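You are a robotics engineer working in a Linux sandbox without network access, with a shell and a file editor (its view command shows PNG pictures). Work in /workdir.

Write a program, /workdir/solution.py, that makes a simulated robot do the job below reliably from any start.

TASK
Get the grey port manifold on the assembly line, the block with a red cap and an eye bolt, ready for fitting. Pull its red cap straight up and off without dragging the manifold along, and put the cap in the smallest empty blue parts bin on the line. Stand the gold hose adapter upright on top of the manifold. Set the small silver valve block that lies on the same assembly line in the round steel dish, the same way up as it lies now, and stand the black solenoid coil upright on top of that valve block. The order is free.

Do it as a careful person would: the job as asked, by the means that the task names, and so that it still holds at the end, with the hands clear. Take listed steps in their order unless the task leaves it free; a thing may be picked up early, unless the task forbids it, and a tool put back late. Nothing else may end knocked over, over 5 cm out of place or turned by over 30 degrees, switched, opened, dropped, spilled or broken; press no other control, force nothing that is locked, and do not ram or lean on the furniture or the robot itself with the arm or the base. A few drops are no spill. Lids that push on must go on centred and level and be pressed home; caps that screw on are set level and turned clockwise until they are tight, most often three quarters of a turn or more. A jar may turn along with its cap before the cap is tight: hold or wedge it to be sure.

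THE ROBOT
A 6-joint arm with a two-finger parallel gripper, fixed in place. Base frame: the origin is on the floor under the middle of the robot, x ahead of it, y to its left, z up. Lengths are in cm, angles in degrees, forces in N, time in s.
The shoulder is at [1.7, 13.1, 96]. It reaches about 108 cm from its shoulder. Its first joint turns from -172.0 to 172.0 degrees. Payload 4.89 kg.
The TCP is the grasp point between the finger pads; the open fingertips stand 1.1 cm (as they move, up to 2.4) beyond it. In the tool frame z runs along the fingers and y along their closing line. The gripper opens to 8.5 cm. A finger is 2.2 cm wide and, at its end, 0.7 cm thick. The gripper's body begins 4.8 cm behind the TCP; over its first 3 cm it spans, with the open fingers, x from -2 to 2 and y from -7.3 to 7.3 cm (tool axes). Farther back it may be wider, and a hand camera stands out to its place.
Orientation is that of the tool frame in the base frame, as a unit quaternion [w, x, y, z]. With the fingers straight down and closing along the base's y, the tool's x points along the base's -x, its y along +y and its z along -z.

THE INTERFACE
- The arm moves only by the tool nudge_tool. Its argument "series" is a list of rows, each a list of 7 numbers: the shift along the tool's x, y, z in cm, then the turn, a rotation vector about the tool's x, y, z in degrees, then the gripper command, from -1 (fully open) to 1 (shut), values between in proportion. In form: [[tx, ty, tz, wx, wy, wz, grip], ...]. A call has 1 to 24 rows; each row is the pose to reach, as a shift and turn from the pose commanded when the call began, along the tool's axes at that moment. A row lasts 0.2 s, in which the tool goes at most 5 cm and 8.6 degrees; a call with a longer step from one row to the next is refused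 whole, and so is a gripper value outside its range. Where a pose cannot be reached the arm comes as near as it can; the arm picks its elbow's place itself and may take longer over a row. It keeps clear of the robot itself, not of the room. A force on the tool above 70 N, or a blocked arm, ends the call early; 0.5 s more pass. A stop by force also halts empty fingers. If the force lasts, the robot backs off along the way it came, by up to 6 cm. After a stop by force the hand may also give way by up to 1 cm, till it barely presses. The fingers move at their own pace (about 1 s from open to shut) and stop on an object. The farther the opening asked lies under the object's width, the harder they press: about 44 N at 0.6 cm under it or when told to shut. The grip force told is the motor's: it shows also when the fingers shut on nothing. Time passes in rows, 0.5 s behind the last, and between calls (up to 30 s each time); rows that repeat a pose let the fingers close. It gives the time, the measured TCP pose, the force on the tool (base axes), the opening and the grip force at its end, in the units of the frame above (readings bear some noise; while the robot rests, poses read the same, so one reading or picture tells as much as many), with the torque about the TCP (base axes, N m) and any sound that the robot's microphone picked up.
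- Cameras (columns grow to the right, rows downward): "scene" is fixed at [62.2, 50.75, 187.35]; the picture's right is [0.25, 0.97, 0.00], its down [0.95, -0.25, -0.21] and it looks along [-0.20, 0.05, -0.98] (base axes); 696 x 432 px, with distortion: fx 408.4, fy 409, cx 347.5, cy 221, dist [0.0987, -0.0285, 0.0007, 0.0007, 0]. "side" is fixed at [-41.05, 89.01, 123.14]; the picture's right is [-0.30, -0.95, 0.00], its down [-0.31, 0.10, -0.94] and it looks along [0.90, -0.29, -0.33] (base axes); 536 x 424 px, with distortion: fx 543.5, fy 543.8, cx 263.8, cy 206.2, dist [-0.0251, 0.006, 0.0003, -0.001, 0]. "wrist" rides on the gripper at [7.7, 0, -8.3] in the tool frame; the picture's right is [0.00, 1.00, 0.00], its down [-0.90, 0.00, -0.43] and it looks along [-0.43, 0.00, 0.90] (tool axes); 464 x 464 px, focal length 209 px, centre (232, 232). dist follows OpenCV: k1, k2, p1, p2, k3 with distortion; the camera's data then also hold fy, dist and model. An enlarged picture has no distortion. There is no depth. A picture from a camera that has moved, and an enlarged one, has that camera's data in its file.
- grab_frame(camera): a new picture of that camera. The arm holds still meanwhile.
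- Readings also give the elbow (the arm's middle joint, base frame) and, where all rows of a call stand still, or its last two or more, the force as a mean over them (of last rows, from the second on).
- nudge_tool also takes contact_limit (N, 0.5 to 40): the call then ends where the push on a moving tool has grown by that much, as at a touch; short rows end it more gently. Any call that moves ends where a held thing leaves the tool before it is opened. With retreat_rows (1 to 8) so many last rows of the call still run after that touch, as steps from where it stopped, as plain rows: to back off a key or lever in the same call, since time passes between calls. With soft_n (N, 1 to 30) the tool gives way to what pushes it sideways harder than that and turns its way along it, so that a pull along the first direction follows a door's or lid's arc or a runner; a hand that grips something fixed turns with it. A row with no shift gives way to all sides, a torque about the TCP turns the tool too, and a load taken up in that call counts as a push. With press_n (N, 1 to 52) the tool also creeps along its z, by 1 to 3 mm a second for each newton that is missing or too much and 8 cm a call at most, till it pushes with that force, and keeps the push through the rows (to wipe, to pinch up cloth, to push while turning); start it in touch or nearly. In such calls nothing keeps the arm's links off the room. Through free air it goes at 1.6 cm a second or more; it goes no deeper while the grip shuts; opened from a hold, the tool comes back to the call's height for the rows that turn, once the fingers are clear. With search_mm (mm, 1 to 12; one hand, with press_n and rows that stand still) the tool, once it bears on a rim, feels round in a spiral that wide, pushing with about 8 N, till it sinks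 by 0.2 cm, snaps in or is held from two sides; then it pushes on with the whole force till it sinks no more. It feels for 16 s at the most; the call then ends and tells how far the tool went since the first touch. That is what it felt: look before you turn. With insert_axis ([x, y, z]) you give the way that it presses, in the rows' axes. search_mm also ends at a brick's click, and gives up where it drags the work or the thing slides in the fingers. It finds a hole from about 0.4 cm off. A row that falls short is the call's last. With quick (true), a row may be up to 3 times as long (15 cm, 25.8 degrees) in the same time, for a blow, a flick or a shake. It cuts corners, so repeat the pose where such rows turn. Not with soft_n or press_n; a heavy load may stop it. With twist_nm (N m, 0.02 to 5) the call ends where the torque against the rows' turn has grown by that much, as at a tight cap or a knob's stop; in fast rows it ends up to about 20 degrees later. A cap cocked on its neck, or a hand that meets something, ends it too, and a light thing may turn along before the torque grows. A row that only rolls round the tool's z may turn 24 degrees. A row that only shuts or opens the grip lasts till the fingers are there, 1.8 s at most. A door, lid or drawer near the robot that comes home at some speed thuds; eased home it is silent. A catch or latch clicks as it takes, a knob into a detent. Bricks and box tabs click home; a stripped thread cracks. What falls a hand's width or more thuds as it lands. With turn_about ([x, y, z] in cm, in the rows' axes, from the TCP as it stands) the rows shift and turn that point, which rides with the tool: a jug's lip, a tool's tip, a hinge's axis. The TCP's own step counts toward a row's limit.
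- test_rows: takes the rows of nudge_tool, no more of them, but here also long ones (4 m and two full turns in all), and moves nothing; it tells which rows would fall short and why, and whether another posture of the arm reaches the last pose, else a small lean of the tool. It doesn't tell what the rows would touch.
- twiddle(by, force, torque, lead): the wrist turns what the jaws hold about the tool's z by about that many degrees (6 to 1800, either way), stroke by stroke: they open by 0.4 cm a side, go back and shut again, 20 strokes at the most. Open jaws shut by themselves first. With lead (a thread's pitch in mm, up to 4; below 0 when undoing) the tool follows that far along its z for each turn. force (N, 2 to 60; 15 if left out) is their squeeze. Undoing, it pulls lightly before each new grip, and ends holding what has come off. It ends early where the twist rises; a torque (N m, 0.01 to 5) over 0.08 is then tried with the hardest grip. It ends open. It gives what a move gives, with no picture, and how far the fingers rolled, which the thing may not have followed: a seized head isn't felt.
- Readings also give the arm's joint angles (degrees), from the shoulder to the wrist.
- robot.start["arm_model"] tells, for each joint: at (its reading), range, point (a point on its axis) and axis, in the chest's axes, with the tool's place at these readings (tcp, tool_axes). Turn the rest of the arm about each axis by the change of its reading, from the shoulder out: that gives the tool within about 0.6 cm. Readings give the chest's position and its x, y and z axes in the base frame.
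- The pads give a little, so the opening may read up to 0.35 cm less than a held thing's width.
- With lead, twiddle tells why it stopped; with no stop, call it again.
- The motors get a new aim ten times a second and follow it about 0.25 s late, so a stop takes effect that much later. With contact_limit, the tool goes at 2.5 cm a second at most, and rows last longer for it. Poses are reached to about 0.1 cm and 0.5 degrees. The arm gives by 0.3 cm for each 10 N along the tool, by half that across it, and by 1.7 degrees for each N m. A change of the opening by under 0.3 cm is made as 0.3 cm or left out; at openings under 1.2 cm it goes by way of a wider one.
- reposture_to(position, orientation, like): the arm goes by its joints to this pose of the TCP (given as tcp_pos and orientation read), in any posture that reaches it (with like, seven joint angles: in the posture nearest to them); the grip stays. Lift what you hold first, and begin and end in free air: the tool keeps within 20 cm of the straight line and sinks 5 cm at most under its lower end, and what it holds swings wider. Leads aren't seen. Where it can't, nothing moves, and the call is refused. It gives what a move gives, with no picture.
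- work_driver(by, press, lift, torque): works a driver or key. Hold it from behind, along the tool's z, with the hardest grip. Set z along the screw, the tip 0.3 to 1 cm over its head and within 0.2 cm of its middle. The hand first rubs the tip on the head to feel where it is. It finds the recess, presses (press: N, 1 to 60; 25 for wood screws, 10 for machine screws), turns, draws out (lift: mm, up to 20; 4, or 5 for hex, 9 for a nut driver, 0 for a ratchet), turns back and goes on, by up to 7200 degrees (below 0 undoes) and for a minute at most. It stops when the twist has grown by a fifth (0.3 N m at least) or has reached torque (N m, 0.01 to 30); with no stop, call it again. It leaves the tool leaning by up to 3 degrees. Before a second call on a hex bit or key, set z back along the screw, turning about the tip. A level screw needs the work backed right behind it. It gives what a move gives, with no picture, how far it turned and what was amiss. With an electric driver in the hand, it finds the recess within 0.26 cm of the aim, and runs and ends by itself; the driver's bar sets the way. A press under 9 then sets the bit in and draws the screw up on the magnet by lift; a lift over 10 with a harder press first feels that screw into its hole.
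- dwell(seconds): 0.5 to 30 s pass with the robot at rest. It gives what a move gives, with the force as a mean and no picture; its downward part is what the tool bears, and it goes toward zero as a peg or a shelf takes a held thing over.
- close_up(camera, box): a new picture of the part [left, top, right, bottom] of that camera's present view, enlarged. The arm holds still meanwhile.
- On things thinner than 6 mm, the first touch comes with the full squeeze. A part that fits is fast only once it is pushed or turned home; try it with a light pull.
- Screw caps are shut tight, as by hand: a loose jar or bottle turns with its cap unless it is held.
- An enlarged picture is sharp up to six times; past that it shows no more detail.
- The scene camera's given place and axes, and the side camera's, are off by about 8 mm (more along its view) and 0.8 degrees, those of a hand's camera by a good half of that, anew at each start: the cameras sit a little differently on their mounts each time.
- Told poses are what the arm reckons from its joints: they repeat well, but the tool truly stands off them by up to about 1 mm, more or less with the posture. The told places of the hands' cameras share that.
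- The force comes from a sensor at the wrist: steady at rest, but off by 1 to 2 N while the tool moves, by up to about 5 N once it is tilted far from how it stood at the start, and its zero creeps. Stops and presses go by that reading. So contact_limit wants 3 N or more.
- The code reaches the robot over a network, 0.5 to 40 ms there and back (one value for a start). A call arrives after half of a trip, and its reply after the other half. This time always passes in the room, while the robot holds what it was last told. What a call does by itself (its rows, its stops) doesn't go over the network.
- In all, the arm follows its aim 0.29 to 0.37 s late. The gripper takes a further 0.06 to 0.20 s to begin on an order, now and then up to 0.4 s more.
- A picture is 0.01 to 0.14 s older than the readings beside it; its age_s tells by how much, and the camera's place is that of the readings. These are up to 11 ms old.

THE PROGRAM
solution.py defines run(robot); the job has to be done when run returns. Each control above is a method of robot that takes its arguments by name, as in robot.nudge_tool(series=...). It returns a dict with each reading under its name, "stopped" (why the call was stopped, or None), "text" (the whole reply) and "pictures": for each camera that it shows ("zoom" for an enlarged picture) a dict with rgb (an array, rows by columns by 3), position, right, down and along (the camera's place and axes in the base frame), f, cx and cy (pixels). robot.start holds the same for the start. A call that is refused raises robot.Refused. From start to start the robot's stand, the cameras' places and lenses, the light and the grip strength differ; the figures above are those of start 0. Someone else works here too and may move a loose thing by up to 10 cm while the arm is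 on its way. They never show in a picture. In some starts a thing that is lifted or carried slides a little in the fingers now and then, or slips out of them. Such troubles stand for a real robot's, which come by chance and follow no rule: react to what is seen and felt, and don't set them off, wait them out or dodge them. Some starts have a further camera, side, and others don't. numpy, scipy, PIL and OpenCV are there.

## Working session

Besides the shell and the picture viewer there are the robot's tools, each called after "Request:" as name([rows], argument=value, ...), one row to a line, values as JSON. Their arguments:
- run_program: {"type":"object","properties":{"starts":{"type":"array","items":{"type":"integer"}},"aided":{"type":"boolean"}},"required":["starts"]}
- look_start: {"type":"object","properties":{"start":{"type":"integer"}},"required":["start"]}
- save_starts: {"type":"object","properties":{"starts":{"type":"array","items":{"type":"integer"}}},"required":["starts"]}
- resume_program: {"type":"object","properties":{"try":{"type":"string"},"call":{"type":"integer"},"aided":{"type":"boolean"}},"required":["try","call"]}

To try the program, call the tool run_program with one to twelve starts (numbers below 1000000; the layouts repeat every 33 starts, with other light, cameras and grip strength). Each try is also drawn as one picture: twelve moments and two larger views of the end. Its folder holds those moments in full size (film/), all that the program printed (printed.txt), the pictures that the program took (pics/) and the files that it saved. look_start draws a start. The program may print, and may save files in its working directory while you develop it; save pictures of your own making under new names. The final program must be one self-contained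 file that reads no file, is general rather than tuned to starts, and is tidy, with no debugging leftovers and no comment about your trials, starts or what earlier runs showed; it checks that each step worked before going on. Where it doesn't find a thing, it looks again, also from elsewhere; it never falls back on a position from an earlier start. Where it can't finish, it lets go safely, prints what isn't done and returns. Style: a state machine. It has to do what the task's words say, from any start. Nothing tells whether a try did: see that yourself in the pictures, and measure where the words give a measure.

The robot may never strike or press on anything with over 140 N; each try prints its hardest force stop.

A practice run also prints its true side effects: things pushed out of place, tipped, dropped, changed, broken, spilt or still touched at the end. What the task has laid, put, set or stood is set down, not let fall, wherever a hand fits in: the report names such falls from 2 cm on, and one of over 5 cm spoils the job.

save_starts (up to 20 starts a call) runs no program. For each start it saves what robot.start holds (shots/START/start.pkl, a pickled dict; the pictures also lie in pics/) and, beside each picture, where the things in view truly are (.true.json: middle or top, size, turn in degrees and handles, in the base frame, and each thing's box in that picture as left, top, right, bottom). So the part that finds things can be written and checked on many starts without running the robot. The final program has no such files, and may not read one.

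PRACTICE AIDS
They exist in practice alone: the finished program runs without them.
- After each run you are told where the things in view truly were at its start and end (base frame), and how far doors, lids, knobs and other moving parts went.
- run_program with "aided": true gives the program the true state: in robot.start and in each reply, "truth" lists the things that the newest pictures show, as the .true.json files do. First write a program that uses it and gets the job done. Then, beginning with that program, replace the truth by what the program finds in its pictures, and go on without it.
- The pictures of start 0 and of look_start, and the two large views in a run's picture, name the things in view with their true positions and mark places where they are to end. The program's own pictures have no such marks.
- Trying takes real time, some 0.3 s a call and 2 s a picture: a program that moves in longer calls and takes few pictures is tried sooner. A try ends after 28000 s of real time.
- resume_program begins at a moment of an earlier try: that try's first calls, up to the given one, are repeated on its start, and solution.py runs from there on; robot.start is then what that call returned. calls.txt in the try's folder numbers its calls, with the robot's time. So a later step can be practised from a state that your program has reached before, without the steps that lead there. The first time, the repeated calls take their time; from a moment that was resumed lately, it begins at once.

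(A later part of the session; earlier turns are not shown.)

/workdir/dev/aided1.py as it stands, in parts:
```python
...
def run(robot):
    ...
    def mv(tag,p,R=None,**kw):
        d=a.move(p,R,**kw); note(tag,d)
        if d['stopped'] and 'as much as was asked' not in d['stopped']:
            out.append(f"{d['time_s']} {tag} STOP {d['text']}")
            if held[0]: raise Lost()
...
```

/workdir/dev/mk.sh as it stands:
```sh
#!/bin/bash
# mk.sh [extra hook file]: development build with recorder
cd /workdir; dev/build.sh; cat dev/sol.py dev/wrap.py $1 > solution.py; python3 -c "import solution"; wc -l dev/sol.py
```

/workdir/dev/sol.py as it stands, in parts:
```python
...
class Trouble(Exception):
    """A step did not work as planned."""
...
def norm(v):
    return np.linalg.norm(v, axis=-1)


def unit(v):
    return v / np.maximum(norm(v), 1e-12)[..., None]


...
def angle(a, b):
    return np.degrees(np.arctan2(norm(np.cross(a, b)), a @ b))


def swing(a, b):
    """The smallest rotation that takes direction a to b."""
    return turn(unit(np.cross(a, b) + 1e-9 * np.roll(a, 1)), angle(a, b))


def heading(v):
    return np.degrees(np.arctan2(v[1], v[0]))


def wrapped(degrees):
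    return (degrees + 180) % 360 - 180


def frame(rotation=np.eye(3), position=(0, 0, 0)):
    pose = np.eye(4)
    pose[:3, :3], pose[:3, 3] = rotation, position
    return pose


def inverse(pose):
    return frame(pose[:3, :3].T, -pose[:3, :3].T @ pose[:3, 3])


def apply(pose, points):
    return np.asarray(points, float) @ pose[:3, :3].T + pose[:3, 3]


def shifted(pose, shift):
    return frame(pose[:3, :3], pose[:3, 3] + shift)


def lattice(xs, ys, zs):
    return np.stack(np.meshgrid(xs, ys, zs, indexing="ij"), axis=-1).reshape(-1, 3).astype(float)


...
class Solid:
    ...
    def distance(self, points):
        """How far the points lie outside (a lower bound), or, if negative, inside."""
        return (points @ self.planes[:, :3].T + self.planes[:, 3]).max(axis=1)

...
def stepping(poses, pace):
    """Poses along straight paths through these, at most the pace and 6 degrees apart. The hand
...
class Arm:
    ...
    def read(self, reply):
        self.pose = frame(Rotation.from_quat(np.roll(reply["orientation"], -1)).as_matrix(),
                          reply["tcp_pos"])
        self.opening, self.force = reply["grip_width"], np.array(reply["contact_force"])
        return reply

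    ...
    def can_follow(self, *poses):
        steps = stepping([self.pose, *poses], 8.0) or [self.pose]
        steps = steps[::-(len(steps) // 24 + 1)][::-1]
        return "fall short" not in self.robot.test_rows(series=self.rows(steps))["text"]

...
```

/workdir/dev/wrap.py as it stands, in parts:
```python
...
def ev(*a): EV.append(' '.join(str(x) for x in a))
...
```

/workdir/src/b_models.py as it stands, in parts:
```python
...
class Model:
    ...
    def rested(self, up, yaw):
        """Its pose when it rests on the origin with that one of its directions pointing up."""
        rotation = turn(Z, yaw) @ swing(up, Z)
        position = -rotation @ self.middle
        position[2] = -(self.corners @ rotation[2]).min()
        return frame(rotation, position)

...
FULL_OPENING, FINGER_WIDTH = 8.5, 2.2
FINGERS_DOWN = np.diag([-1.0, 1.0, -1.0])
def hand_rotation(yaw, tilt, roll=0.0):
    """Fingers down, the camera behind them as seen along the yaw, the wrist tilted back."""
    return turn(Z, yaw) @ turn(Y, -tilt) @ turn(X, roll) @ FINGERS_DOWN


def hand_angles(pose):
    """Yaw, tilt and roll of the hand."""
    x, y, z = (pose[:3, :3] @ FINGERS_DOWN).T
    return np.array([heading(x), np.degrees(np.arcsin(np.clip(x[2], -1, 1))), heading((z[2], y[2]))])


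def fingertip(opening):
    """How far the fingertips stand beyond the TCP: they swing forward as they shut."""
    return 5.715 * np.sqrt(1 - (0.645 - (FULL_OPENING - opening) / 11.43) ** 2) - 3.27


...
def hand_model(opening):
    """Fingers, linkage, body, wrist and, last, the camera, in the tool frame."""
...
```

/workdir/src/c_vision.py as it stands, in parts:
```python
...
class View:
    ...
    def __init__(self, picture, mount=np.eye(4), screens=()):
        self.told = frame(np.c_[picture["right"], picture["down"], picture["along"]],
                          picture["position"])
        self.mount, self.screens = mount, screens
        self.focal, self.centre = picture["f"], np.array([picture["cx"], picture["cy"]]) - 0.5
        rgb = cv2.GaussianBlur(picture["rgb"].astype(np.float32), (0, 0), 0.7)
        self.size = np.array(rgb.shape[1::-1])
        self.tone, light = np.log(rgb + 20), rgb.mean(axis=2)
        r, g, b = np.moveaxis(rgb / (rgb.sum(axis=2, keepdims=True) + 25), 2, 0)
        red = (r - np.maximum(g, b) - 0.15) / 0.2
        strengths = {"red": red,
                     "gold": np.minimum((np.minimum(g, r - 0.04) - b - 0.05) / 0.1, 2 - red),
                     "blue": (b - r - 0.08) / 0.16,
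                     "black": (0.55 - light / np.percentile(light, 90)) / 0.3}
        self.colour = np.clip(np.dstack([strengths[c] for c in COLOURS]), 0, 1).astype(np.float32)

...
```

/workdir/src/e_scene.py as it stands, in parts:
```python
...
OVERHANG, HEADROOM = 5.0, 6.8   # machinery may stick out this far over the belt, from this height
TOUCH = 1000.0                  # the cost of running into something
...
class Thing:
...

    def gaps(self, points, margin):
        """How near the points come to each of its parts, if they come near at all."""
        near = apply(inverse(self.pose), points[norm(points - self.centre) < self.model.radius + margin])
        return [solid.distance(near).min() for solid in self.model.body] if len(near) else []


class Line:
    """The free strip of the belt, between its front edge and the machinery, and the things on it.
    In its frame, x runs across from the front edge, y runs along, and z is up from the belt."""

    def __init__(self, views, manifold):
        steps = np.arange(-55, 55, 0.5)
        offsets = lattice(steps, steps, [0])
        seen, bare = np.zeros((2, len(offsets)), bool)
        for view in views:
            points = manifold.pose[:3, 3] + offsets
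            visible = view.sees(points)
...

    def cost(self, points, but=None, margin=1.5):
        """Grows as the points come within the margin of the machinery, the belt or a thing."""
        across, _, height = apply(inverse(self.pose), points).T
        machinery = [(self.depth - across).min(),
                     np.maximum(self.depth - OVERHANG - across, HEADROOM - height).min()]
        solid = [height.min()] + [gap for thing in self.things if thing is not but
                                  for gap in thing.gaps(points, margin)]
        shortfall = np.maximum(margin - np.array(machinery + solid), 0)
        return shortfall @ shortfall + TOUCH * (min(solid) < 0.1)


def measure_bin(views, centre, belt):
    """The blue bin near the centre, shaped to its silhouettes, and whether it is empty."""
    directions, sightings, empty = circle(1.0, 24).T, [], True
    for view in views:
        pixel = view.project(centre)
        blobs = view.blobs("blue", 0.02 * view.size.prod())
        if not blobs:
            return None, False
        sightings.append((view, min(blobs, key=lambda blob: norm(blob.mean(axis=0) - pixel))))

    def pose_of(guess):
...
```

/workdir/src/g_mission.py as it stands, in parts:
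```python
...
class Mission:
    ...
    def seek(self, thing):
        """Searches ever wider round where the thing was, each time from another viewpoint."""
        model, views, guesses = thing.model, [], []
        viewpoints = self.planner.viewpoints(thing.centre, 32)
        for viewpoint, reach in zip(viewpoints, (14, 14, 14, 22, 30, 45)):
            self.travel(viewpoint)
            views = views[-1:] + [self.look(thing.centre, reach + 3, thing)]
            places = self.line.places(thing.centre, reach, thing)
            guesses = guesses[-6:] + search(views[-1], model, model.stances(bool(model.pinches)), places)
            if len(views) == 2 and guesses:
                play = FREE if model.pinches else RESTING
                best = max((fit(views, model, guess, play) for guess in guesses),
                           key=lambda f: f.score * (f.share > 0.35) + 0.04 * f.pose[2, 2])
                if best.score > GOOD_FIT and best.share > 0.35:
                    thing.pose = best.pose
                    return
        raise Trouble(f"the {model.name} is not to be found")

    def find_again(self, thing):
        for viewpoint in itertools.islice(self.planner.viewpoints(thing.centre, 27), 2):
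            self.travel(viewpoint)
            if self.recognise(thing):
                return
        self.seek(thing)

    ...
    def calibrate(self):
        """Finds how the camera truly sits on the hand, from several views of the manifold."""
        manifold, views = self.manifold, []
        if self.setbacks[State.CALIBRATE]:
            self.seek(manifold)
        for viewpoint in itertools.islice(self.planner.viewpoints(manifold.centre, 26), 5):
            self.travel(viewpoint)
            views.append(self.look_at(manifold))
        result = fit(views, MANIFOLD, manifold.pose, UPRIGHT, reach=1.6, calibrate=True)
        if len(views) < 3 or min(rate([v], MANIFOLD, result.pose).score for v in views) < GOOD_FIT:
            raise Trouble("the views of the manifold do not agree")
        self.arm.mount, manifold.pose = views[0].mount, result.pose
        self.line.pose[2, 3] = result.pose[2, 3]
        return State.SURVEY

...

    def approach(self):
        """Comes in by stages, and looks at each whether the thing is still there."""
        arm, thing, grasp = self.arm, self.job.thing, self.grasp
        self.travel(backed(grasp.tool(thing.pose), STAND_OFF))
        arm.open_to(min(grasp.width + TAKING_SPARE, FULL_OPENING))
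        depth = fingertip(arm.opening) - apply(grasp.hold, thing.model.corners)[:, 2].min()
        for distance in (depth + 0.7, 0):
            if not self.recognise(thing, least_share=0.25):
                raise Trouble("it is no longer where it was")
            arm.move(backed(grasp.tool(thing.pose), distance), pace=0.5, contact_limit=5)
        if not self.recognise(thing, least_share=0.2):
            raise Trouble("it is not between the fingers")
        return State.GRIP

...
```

View /workdir/dev/a.png

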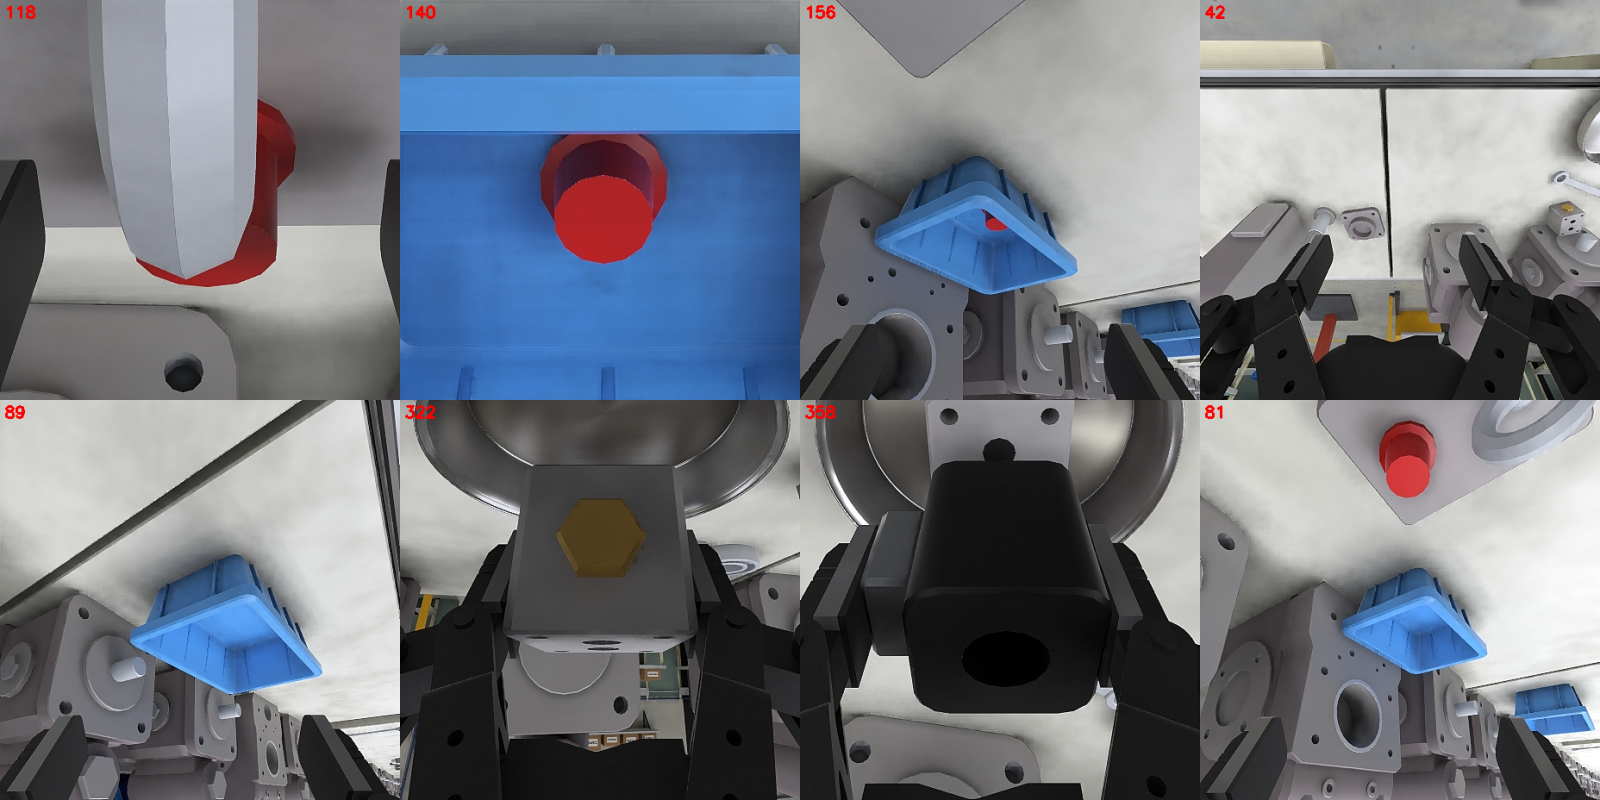

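```bash
cd /workdir && cat > dev/ed.py <<'E'
def sub(p,a,b):
    p='/workdir/src/'+p; s=open(p).read(); assert s.count(a)>=1,(p,a); open(p,'w').write(s.replace(a,b))
def cut(p,a,b,new):
    p='/workdir/src/'+p; s=open(p).read(); i=s.index(a); j=s.index(b,i) if b else len(s); open(p,'w').write(s[:i]+new+s[j:])
E
cat > src/f_plan.py <<'E'


# ---------------------------------------------------------------------------------- planning

STAND_OFF = 10.0                        # from how far the hand comes in, and how far it backs off
TAKING_SPARE, LEAVING_SPARE = 2.8, 1.8  # how much wider than a thing the fingers are opened


@dataclass(eq=False)
class Job:
    """To set one thing down in or on another, its carrier."""
    words: str
    thing: Thing
    carrier: Thing
    spots: np.ndarray       # where to, in the carrier's frame; the first is the best
    leeway: float           # how far from there it may end
    upright: bool = True
    yaw_step: int = 15
    set_down: bool = False
    tries: int = 0

    def in_place(self):
        local = inverse(self.carrier.pose) @ self.thing.pose
        corners = apply(local, self.thing.model.corners)
        return (norm((apply(local, self.thing.model.middle) - self.spots[0])[:2]) < self.leeway
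                and abs(corners[:, 2].min() - self.spots[0, 2]) < 0.7
                and (angle(local[:3, 2], Z) < 6 or not self.upright))

    def goals(self):
        """Poses for the thing on its carrier, and their costs."""
        up, yaws = Z if self.upright else self.thing.pose[2, :3], range(0, 360, self.yaw_step)
        poses = [shifted(self.thing.model.rested(up, yaw), s) for s in self.spots for yaw in yaws]
        return self.carrier.pose @ poses, np.repeat(0.3 * norm(self.spots - self.spots[0]), len(yaws))


@dataclass
class Grasp:
    hold: np.ndarray    # the thing's pose in the tool frame
    width: float

    def tool(self, pose):
        return pose @ inverse(self.hold)


def backed(tool, distance):
    return shifted(tool, -distance * tool[:3, 2])


class Planner:
    """Chooses viewpoints, grasps and routes that keep the arm and its load clear."""

    LOOKS = [(0, 10), (55, 5), (-55, 5), (0, 35), (100, 0), (-100, 0), (0, -10), (40, 30), (-40, 30)]

    def __init__(self, arm, line):
        self.arm, self.line = arm, line

    def reachable(self, *poses):
        """Whether the arm gets to these poses, its middle wrist joint keeping off the belt."""
        for tool in poses:
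            sideways = np.cross(Z, tool[:3, 3])
            wrist = backed(tool, 24)[:3, 3] + 10 * unit(np.cross(sideways, tool[:3, 2]))
            if wrist[2] < self.line.pose[2, 3] + 9:
                return False
        return self.arm.can_follow(*poses)

    def hand_cost(self, tool, opening, but=None, margin=1.5):
        return self.line.cost(apply(tool, hand_model(round(opening, 1)).skin), but, margin)

    def sight_cost(self, tool, point, but):
        """Up to 1, as the camera's line of sight to the point passes close by other things."""
        sight = np.linspace(point, (tool @ self.arm.lens)[:3, 3], 40)[3:]
        return np.clip(1 - min(self.line.gaps(sight, but, 1), default=1), 0, 1)

    def viewpoints(self, point, distance, thing=None):
        """Hand poses from which the camera sees the point from about that far."""
        for yaw, tilt in self.LOOKS:
            aimed = self.arm.aimed(point, distance, self.line.facing + yaw, tilt)
            for tool in (shifted(aimed, -out * self.line.across) for out in range(0, 13, 2)):
                if self.hand_cost(tool, FULL_OPENING) < 0.5:
                    if self.sight_cost(tool, point, thing) < 1 and self.reachable(tool):
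                        yield tool
                    break

    def awkwardness(self, tools):
        yaw, tilt, roll = hand_angles(tools)
        yaw = wrapped(yaw - self.line.facing)
        too_far = (np.abs(yaw) > 140) | (np.abs(tilt) > 72) | (np.abs(roll) > 40)
        return (yaw / 80) ** 2 + ((tilt - 5) / 30) ** 2 + (roll / 10) ** 2 + TOUCH * too_far

    def access_cost(self, tool, width, spare, thing):
        """The cost of coming in to the pose, and of closing and opening the fingers there."""
        opening = min(width + spare, FULL_OPENING)
        return self.hand_cost(tool, width, thing, margin=0.4) + sum(
            self.hand_cost(backed(tool, back), opening, thing, margin)
            for back, margin in ((0, 1.0), (2.5, 1.8), (5, 1.8), (STAND_OFF, 1.8)))

    def grasps(self, thing):
        """Yields the ways to take the thing where it is, each with its cost."""
        lowest = apply(thing.pose, thing.model.corners)[:, 2].min()
        for pinch, sign, tilt in itertools.product(thing.model.pinches, (1, -1), range(-70, 55, 5)):
            axis, point = sign * thing.pose[:3, :3] @ pinch.axis, apply(thing.pose, pinch.point)
            rotation = hand_rotation(heading(axis) - 90, tilt)
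            rotation = swing(rotation[:, 1], axis) @ rotation
            tool = backed(frame(rotation, point), fingertip(pinch.width) - 1)
            tips = lattice(*np.outer((FINGER_WIDTH, pinch.width), (-0.5, 0.5)), [fingertip(pinch.width)])
            tool[2, 3] += max(0, lowest + 0.4 - apply(tool, tips)[:, 2].min())
            cost = self.awkwardness(tool) + norm(pinch.point[:2])
            if cost < TOUCH:
                yield cost, Grasp(inverse(tool) @ thing.pose, pinch.width)

    def goal_costs(self, thing, grasp, goals):
        poses, costs = goals
        turned = hand_angles(grasp.tool(poses))[0] - hand_angles(grasp.tool(thing.pose))[0]
        return costs + self.awkwardness(grasp.tool(poses)) + np.abs(wrapped(turned)) / 120

    def best_goal(self, thing, grasp, goals, bound=TOUCH):
        """The cheapest goal for the thing, thus held, and its cost, if that is under the bound."""
        costs, best = self.goal_costs(thing, grasp, goals), None
        for index in np.argsort(costs)[:60]:
            if costs[index] >= bound:
                break
            tool = grasp.tool(goals[0][index])
            cost = costs[index] + self.access_cost(tool, grasp.width, LEAVING_SPARE, thing)
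            if cost < bound and self.reachable(tool):
                best, bound = goals[0][index], cost
        return best, bound

    def transfer(self, thing, goals):
        """The best grasp that serves both to take the thing and to set it down at some goal."""
        options, best, bound = [], None, TOUCH
        for cost, grasp in self.grasps(thing):
            tool, least = grasp.tool(thing.pose), self.goal_costs(thing, grasp, goals).min()
            if least < TOUCH:
                cost += self.access_cost(tool, grasp.width, TAKING_SPARE, thing)
                cost += self.sight_cost(tool, thing.centre, thing)
                options.append((cost + least, cost, grasp, tool))
        for least, cost, grasp, tool in sorted(options, key=lambda option: option[0]):
            if least < bound:
                goal, extra = self.best_goal(thing, grasp, goals, bound - cost)
                if goal is not None and self.reachable(backed(tool, STAND_OFF), tool):
                    best, bound = grasp, cost + extra
        return best

    def route(self, goal, load=None):
        """Waypoints to the goal: out from the machinery if need be, up, across and down."""
        start, skin = self.arm.pose, hand_model(round(self.arm.opening, 1)).skin
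        if load:
            skin = np.vstack([skin, apply(inverse(start) @ load.pose, load.model.skin)])
        best, bound = None, TOUCH
        for out, rise in sorted(itertools.product((0, 4, 7, 10), (0, 1.5, 3, 4.5, 7, 10, 15)), key=sum):
            height, cost = max(start[2, 3], goal[2, 3]) + rise, 0.5 * (out + rise)
            aside = shifted(start, -out * self.line.across)
            way = [aside, *(shifted(p, (height - p[2, 3]) * Z) for p in (aside, goal)), goal]
            for pose in stepping([start, *way], 2.0):
                if cost < bound:
                    cost += self.line.cost(apply(pose, skin), load, margin=2.0)
            if cost < bound and self.reachable(*way):
                best, bound = way, cost
        if best is None:
            raise Trouble("there is no clear way for the hand")
        return best
E
python3 - <<'E'
import sys; sys.path.insert(0,'/workdir/dev')
from ed import *
cut('b_models.py','def hand_angles','def fingertip','''def hand_angles(poses):
    """Yaw, tilt and roll of the hand, for one pose or for many."""
    x, y, z = (poses[..., :3, :3] @ FINGERS_DOWN).T
    return np.array([heading(x), np.degrees(np.arcsin(x[2].clip(-1, 1))), heading((z[2], y[2]))])


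''')
cut('e_scene.py','    def cost(','\n\ndef measure_bin','''    def gaps(self, points, but, margin):
        """How near the points come to each part of the things that they come near to at all."""
        gaps = []
        for thing in self.things:
            near = points[norm(points - thing.centre) < thing.model.radius + margin]
            if len(near) and thing is not but:
                near = apply(inverse(thing.pose), near)
                gaps += [solid.distance(near).min() for solid in thing.model.body]
        return gaps

    def cost(self, points, but, margin):
        """Grows as the points come within the margin of the machinery, the belt or a thing."""
        across, _, height = apply(inverse(self.pose), points).T
        machinery = [(self.depth - across).min(),
                     np.maximum(self.depth - OVERHANG - across, HEADROOM - height).min()]
        solid = [height.min()] + self.gaps(points, but, margin)
        shortfall = np.maximum(margin - np.array(machinery + solid), 0)
        return shortfall @ shortfall + TOUCH * (min(solid) < 0.1)
''')
cut('e_scene.py','\n    def gaps(self, points, margin)','\n\nclass Line','')
sub('c_vision.py','red = (r - np.maximum(g, b) - 0.15) / 0.2','red = np.minimum(r - g - 0.15, r - b + 0.15) / 0.15')
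sub('g_mission.py','self.planner.viewpoints(thing.centre, 32)','self.planner.viewpoints(thing.centre, 32, thing)')
sub('g_mission.py','self.planner.viewpoints(thing.centre, 27)','self.planner.viewpoints(thing.centre, 27, thing)')
sub('g_mission.py','self.planner.viewpoints(manifold.centre, 26)','self.planner.viewpoints(manifold.centre, 26, manifold)')
E
dev/mk.sh; cat > dev/ev.py <<'E'
# ev.py run-prefix : compact summary of the runs
import sys,glob,re
for d in sorted(glob.glob(f'/workdir/runs/{sys.argv[1]}_start*'),key=lambda d:int(d.split('start')[1])):
    L=open(d+'/events.txt').read().split('\n'); o=[]; state=''; mins={}
    for l in L:
        m=re.match(r'\[(\d+)\] t=\S+ cpu=\d+ (\w+)',l)
        if m: state=m[2]
        if l.startswith(('  line','  bin')): o.append(re.sub(r' spots.*','',re.sub(r'\s+',' ',l))[:60])
        if l.startswith('  !!') or 'Traceback' in l: o.append('\n    '+state+l[:110])
        if 'stop:' in l and 'as much as' not in l: o.append('\n    '+state+l[:150])
        if l.startswith('end'): o.append(l)
        m=re.match(r'\s+fit\[(\d+)\] (.*) v1 s (\S+) sh (\S+)',l)
        if m and state in('locate','approach'):
            k=m[2].split()[-1]; mins[k]=min(mins.get(k,(9,0)),(float(m[3]),int(m[1])))
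    print(d.split('/')[-1],'|'.join(o)); print('     min',' '.join(f'{k}:{v[0]}@{v[1]}' for k,v in mins.items()))
E
```

```text
1303 dev/sol.py
```

Request:
run_program(starts=[0,1,15,11], aided=true)

```text
start 0: the program ran to its end; ended at 248 s after 278 calls; force stops 0; side effects: none; picture: runs/014_start0/film.png
truly, at the start (base frame, cm): port manifold middle [33.2, 61.5, 80.8], turned 45.0 degrees; port cap middle [35.4, 63.6, 84.7], turned 45.0 degrees; parts bin middle [29.0, 86.2, 81.0], turned 45.0 degrees; hose adapter middle [39.6, 46.7, 79.9], turned 45.0 degrees; valve block middle [74.8, 44.5, 80.5], turned 65.0 degrees; steel parts dish middle [59.4, 26.9, 80.1], turned 45.0 degrees; new solenoid coil middle [49.2, 39.9, 80.6], turned 45.0 degrees; assembly line stop button middle [25.1, 33.6, 76.5], slid to 0.0 (shut 0.0, open 1.0); ring spanner middle [66.7, 41.9, 78.5], turned 115.0 degrees; lifting eye bolt middle [30.9, 59.2, 85.6], turned 45.0 degrees
truly, at the end (base frame, cm): port manifold middle [33.2, 61.5, 80.8], turned 45.0 degrees; port cap middle [28.0, 85.5, 79.4], turned 60.0 degrees; parts bin middle [29.0, 86.3, 81.0], turned 45.0 degrees; hose adapter middle [34.9, 63.2, 85.5], turned 44.0 degrees; valve block middle [59.2, 26.7, 81.9], turned 45.0 degrees; steel parts dish middle [59.4, 26.9, 80.1], turned 45.0 degrees; new solenoid coil middle [59.5, 26.3, 87.0], turned 44.0 degrees; lifting eye bolt middle [30.9, 59.2, 85.6], turned 45.0 degrees
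truly, parts that move: assembly line stop button slides from 0 (shut) to 10 (open) mm: 0 at the start, 0 to 0 on the way, 0 at the end
Valve block into the dish, LOCATE: the steel dish is not to be found
Valve block into the dish, LOCATE: the steel dish is not to be found
Valve block into the dish, LOCATE: the steel dish is not to be found
Valve block into the dish, LOCATE: the steel dish is not to be found
Valve block into the dish, LOCATE: the steel dish is not to be found
Valve block into the dish, LOCATE: the steel dish is not to be found
Valve block into the dish, LOCATE: the steel dish is not to be found
All done.

start 1: the program ran to its end; ended at 318 s after 366 calls; force stops 0; side effects: line spanner was pushed out of place; parts dish was pushed out of place; picture: runs/014_start1/film.png
truly, at the start (base frame, cm): port manifold middle [62.0, 10.0, 80.8], turned 0.0 degrees; port cap middle [65.0, 10.0, 84.7], turned 0.0 degrees; parts bin middle [76.5, 30.5, 81.0], turned 0.0 degrees; hose adapter middle [56.0, -5.0, 79.9], turned 0.0 degrees; valve block middle [79.3, -31.4, 80.5], turned 20.0 degrees; steel parts dish middle [56.0, -33.0, 80.1], turned 0.0 degrees; new solenoid coil middle [58.0, -16.6, 80.6], turned 0.0 degrees; assembly line stop button middle [36.5, -4.0, 76.5], slid to 0.0 (shut 0.0, open 1.0)
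truly, at the end (base frame, cm): port manifold middle [62.0, 10.0, 80.8], turned 0.0 degrees; port cap middle [76.6, 30.4, 79.4], turned -15.0 degrees; parts bin middle [76.5, 30.5, 81.0], turned 0.0 degrees; hose adapter middle [64.3, 10.0, 85.5], turned 1.0 degrees; valve block middle [76.0, -32.9, 81.9], turned 2.0 degrees; steel parts dish middle [76.2, -32.6, 80.1], turned 22.0 degrees; new solenoid coil middle [76.1, -32.4, 87.0], turned 2.0 degrees; lifting eye bolt middle [58.7, 10.0, 85.6], turned 0.0 degrees
truly, parts that move: assembly line stop button slides from 0 (shut) to 10 (open) mm: 0 at the start, 0 to 0 on the way, 0 at the end
Valve block into the dish, SET_DOWN: it did not touch down where it should
Valve block into the dish, LOCATE: the steel dish is not to be found
Valve block into the dish, LOCATE: the steel dish is not to be found
Valve block into the dish, LOCATE: the steel dish is not to be found
Valve block into the dish, LOCATE: the steel dish is not to be found
Valve block into the dish, LOCATE: the steel dish is not to be found
All done.

start 15: the program ran to its end; ended at 426 s after 508 calls; force stops 0; side effects: line spanner was pushed out of place; parts dish was pushed out of place; picture: runs/014_start15/film.png
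truly, at the start (base frame, cm): port manifold middle [33.2, 61.5, 80.8], turned 45.0 degrees; port cap middle [35.4, 63.6, 84.7], turned 45.0 degrees; parts bin middle [29.0, 86.2, 81.0], turned 45.0 degrees; hose adapter middle [39.6, 46.7, 79.9], turned 45.0 degrees; valve block middle [74.8, 44.5, 80.5], turned 65.0 degrees; steel parts dish middle [59.4, 26.9, 80.1], turned 45.0 degrees; new solenoid coil middle [49.2, 39.9, 80.6], turned 45.0 degrees; lifting eye bolt middle [30.9, 59.2, 85.6], turned 45.0 degrees; assembly line stop button middle [25.1, 33.6, 76.5], slid to 0.0 (shut 0.0, open 1.0)
truly, at the end (base frame, cm): port manifold middle [33.2, 61.5, 80.8], turned 45.0 degrees; port cap middle [28.1, 85.3, 79.4], turned 30.0 degrees; parts bin middle [29.0, 86.2, 81.0], turned 45.0 degrees; hose adapter middle [34.7, 63.1, 85.5], turned 46.0 degrees; valve block middle [74.5, 43.2, 81.9], turned 67.0 degrees; steel parts dish middle [73.3, 41.6, 80.1], turned 68.0 degrees; new solenoid coil middle [74.0, 41.6, 87.0], turned 58.0 degrees; lifting eye bolt middle [30.9, 59.2, 85.6], turned 45.0 degrees
truly, parts that move: assembly line stop button slides from 0 (shut) to 10 (open) mm: 0 at the start, 0 to 0 on the way, 0 at the end
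Valve block into the dish, SET_DOWN: it did not touch down where it should
Valve block into the dish, SET_DOWN: it did not touch down where it should
Valve block into the dish, APPROACH: it is no longer where it was
Valve block into the dish, LOCATE: the steel dish is not to be found
Valve block into the dish, LOCATE: the steel dish is not to be found
Coil onto the valve block, APPROACH: it is no longer where it was
Coil onto the valve block, APPROACH: it is no longer where it was
Coil onto the valve block, APPROACH: it is no longer where it was
Not done: Valve block into the dish; Coil onto the valve block

start 11: the program ran to its end; ended at 544 s after 574 calls; force stops 1, the hardest at 70 N; side effects: none; picture: runs/014_start11/film.png
truly, at the start (base frame, cm): port manifold middle [62.0, 20.0, 80.8], turned 0.0 degrees; port cap middle [65.0, 20.0, 84.7], turned 0.0 degrees; parts bin middle [76.5, 40.5, 81.0], turned 0.0 degrees; hose adapter middle [56.0, 5.0, 79.9], turned 0.0 degrees; valve block middle [79.3, -21.4, 80.5], turned 20.0 degrees; steel parts dish middle [56.0, -23.0, 80.1], turned 0.0 degrees; new solenoid coil middle [58.0, -6.6, 80.6], turned 0.0 degrees
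truly, at the end (base frame, cm): port manifold middle [62.0, 20.0, 80.8], turned 0.0 degrees; port cap middle [75.4, 40.4, 79.4], turned -15.0 degrees; parts bin middle [76.5, 40.5, 81.0], turned 0.0 degrees; hose adapter middle [64.2, 19.9, 85.5], turned -1.0 degrees; valve block middle [79.3, -21.6, 80.5], turned 20.0 degrees; steel parts dish middle [56.0, -23.0, 80.1], turned 0.0 degrees; new solenoid coil middle [77.2, -22.8, 85.6], turned 122.0 degrees; lifting eye bolt middle [58.7, 20.0, 85.6], turned 0.0 degrees
truly, parts that move: assembly line stop button slides from 0 (shut) to 10 (open) mm: 0 at the start, 0 to 0 on the way, 0 at the end
Valve block into the dish, CARRY: it slipped out of the fingers
Valve block into the dish, APPROACH: it is not between the fingers
Valve block into the dish, APPROACH: it is not between the fingers
Valve block into the dish, APPROACH: it is not between the fingers
Coil onto the valve block, SET_DOWN: it did not touch down where it should
Coil onto the valve block, CARRY: it slipped out of the fingers
Coil onto the valve block, SET_DOWN: the hand met something on its way
Coil onto the valve block, RECOVER: it slipped out of the fingers
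Coil onto the valve block, LOCATE: the solenoid coil is not to be found
Not done: Valve block into the dish; Coil onto the valve block
```

```bash
cd /workdir; python3 dev/ev.py 014
```

```text
014_start0  line [25.62 54.07 77.43] facing 45.2 depth 31| bin [12.23 16.79 5.79] [28.94 86.33 77.9 ] 44.6194489586296|
    locate  !! Trouble('the steel dish is not to be found')|
    locate  !! Trouble('the steel dish is not to be found')|
    locate  !! Trouble('the steel dish is not to be found')|
    locate  !! Trouble('the steel dish is not to be found')|
    locate  !! Trouble('the steel dish is not to be found')|
    locate  !! Trouble('the steel dish is not to be found')|
    locate  !! Trouble('the steel dish is not to be found')|end t=248.0 calls 278 pics 67 cpu 32
     min bin:1.0@97 cap:0.99@123 manifold:0.91@150 adapter:0.98@164 dish:1.0@187 block:0.91@202 coil:0.9@239
014_start1  line [50.09 10.41 78.43] facing -0.4 depth 31| bin [16.78 12.23 5.87] [76.47 30.4 78.02] 89.75145105757449|
    set_down  !! Trouble('it did not touch down where it should')|
    locate  !! Trouble('the steel dish is not to be found')|
    locate  !! Trouble('the steel dish is not to be found')|
    locate  !! Trouble('the steel dish is not to be found')|
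    locate  !! Trouble('the steel dish is not to be found')|
    locate  !! Trouble('the steel dish is not to be found')|end t=318.1 calls 366 pics 83 cpu 39
     min bin:0.99@164 cap:0.93@147 manifold:0.93@169 adapter:0.99@173 dish:0.21@251 block:0.73@280 coil:0.7@330
014_start11  line [50.66 20.15 78.46] facing 0.1 depth 31| bin [16.83 12.24 5.86] [76.49 40.48 77.99] 90.0381267908637|
    carry  [223] stop: stopped in row 5: the held thing left the tool; the commanded pose is  tcp [73.13, -22.21, 86.36] F [0.6, -1.3, 0.7]|
    carry  !! Trouble('it slipped out of the fingers')|
    approach  !! Trouble('it is not between the fingers')|
    approach  !! Trouble('it is not between the fingers')|
    approach  !! Trouble('it is not between the fingers')|
    set_down  !! Trouble('it did not touch down where it should')|
    carry  [428] stop: stopped in row 11: the held thing left the tool; the commanded pose is tcp [61.58, -9.6, 88.23] F [1.2, -1.4, 0.9]|
    carry  !! Trouble('it slipped out of the fingers')|
    set_down  [503] stop: stopped in row 3: the held thing left the tool; the commanded pose is  tcp [81.59, -19.9, 88.75] F [-4.0, 5.8, 6.9]|
    set_down  !! Trouble('the hand met something on its way')|
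    recover  [504] stop: stopped in row 3: the force on the tool passed its limit at 70 N (the  tcp [80.8, -20.27, 90.3] F [-3.3, 1.5, 13.5]|
    recover  !! Trouble('it slipped out of the fingers')|
    locate  !! Trouble('the solenoid coil is not to be found')|end t=543.5 calls 574 pics 113 cpu 102
     min bin:0.87@110 cap:0.99@141 manifold:0.92@164 adapter:0.97@178 dish:1.0@202 block:0.27@239 coil:0.0@439
014_start15  line [25.68 53.65 78.38] facing 44.9 depth 31| bin [16.88 12.31 5.74] [29.17 86.13 77.77] 134.779644935227|
    set_down  !! Trouble('it did not touch down where it should')|
    set_down  !! Trouble('it did not touch down where it should')|
    approach  !! Trouble('it is no longer where it was')|
    locate  !! Trouble('the steel dish is not to be found')|
    locate  !! Trouble('the steel dish is not to be found')|
    approach  !! Trouble('it is no longer where it was')|
    approach  !! Trouble('it is no longer where it was')|
    approach  !! Trouble('it is no longer where it was')|end t=426.2 calls 508 pics 110 cpu 50
     min bin:1.0@98 cap:0.94@504 manifold:0.95@152 adapter:1.0@156 dish:0.28@233 block:0.48@303 coil:0.12@493
```

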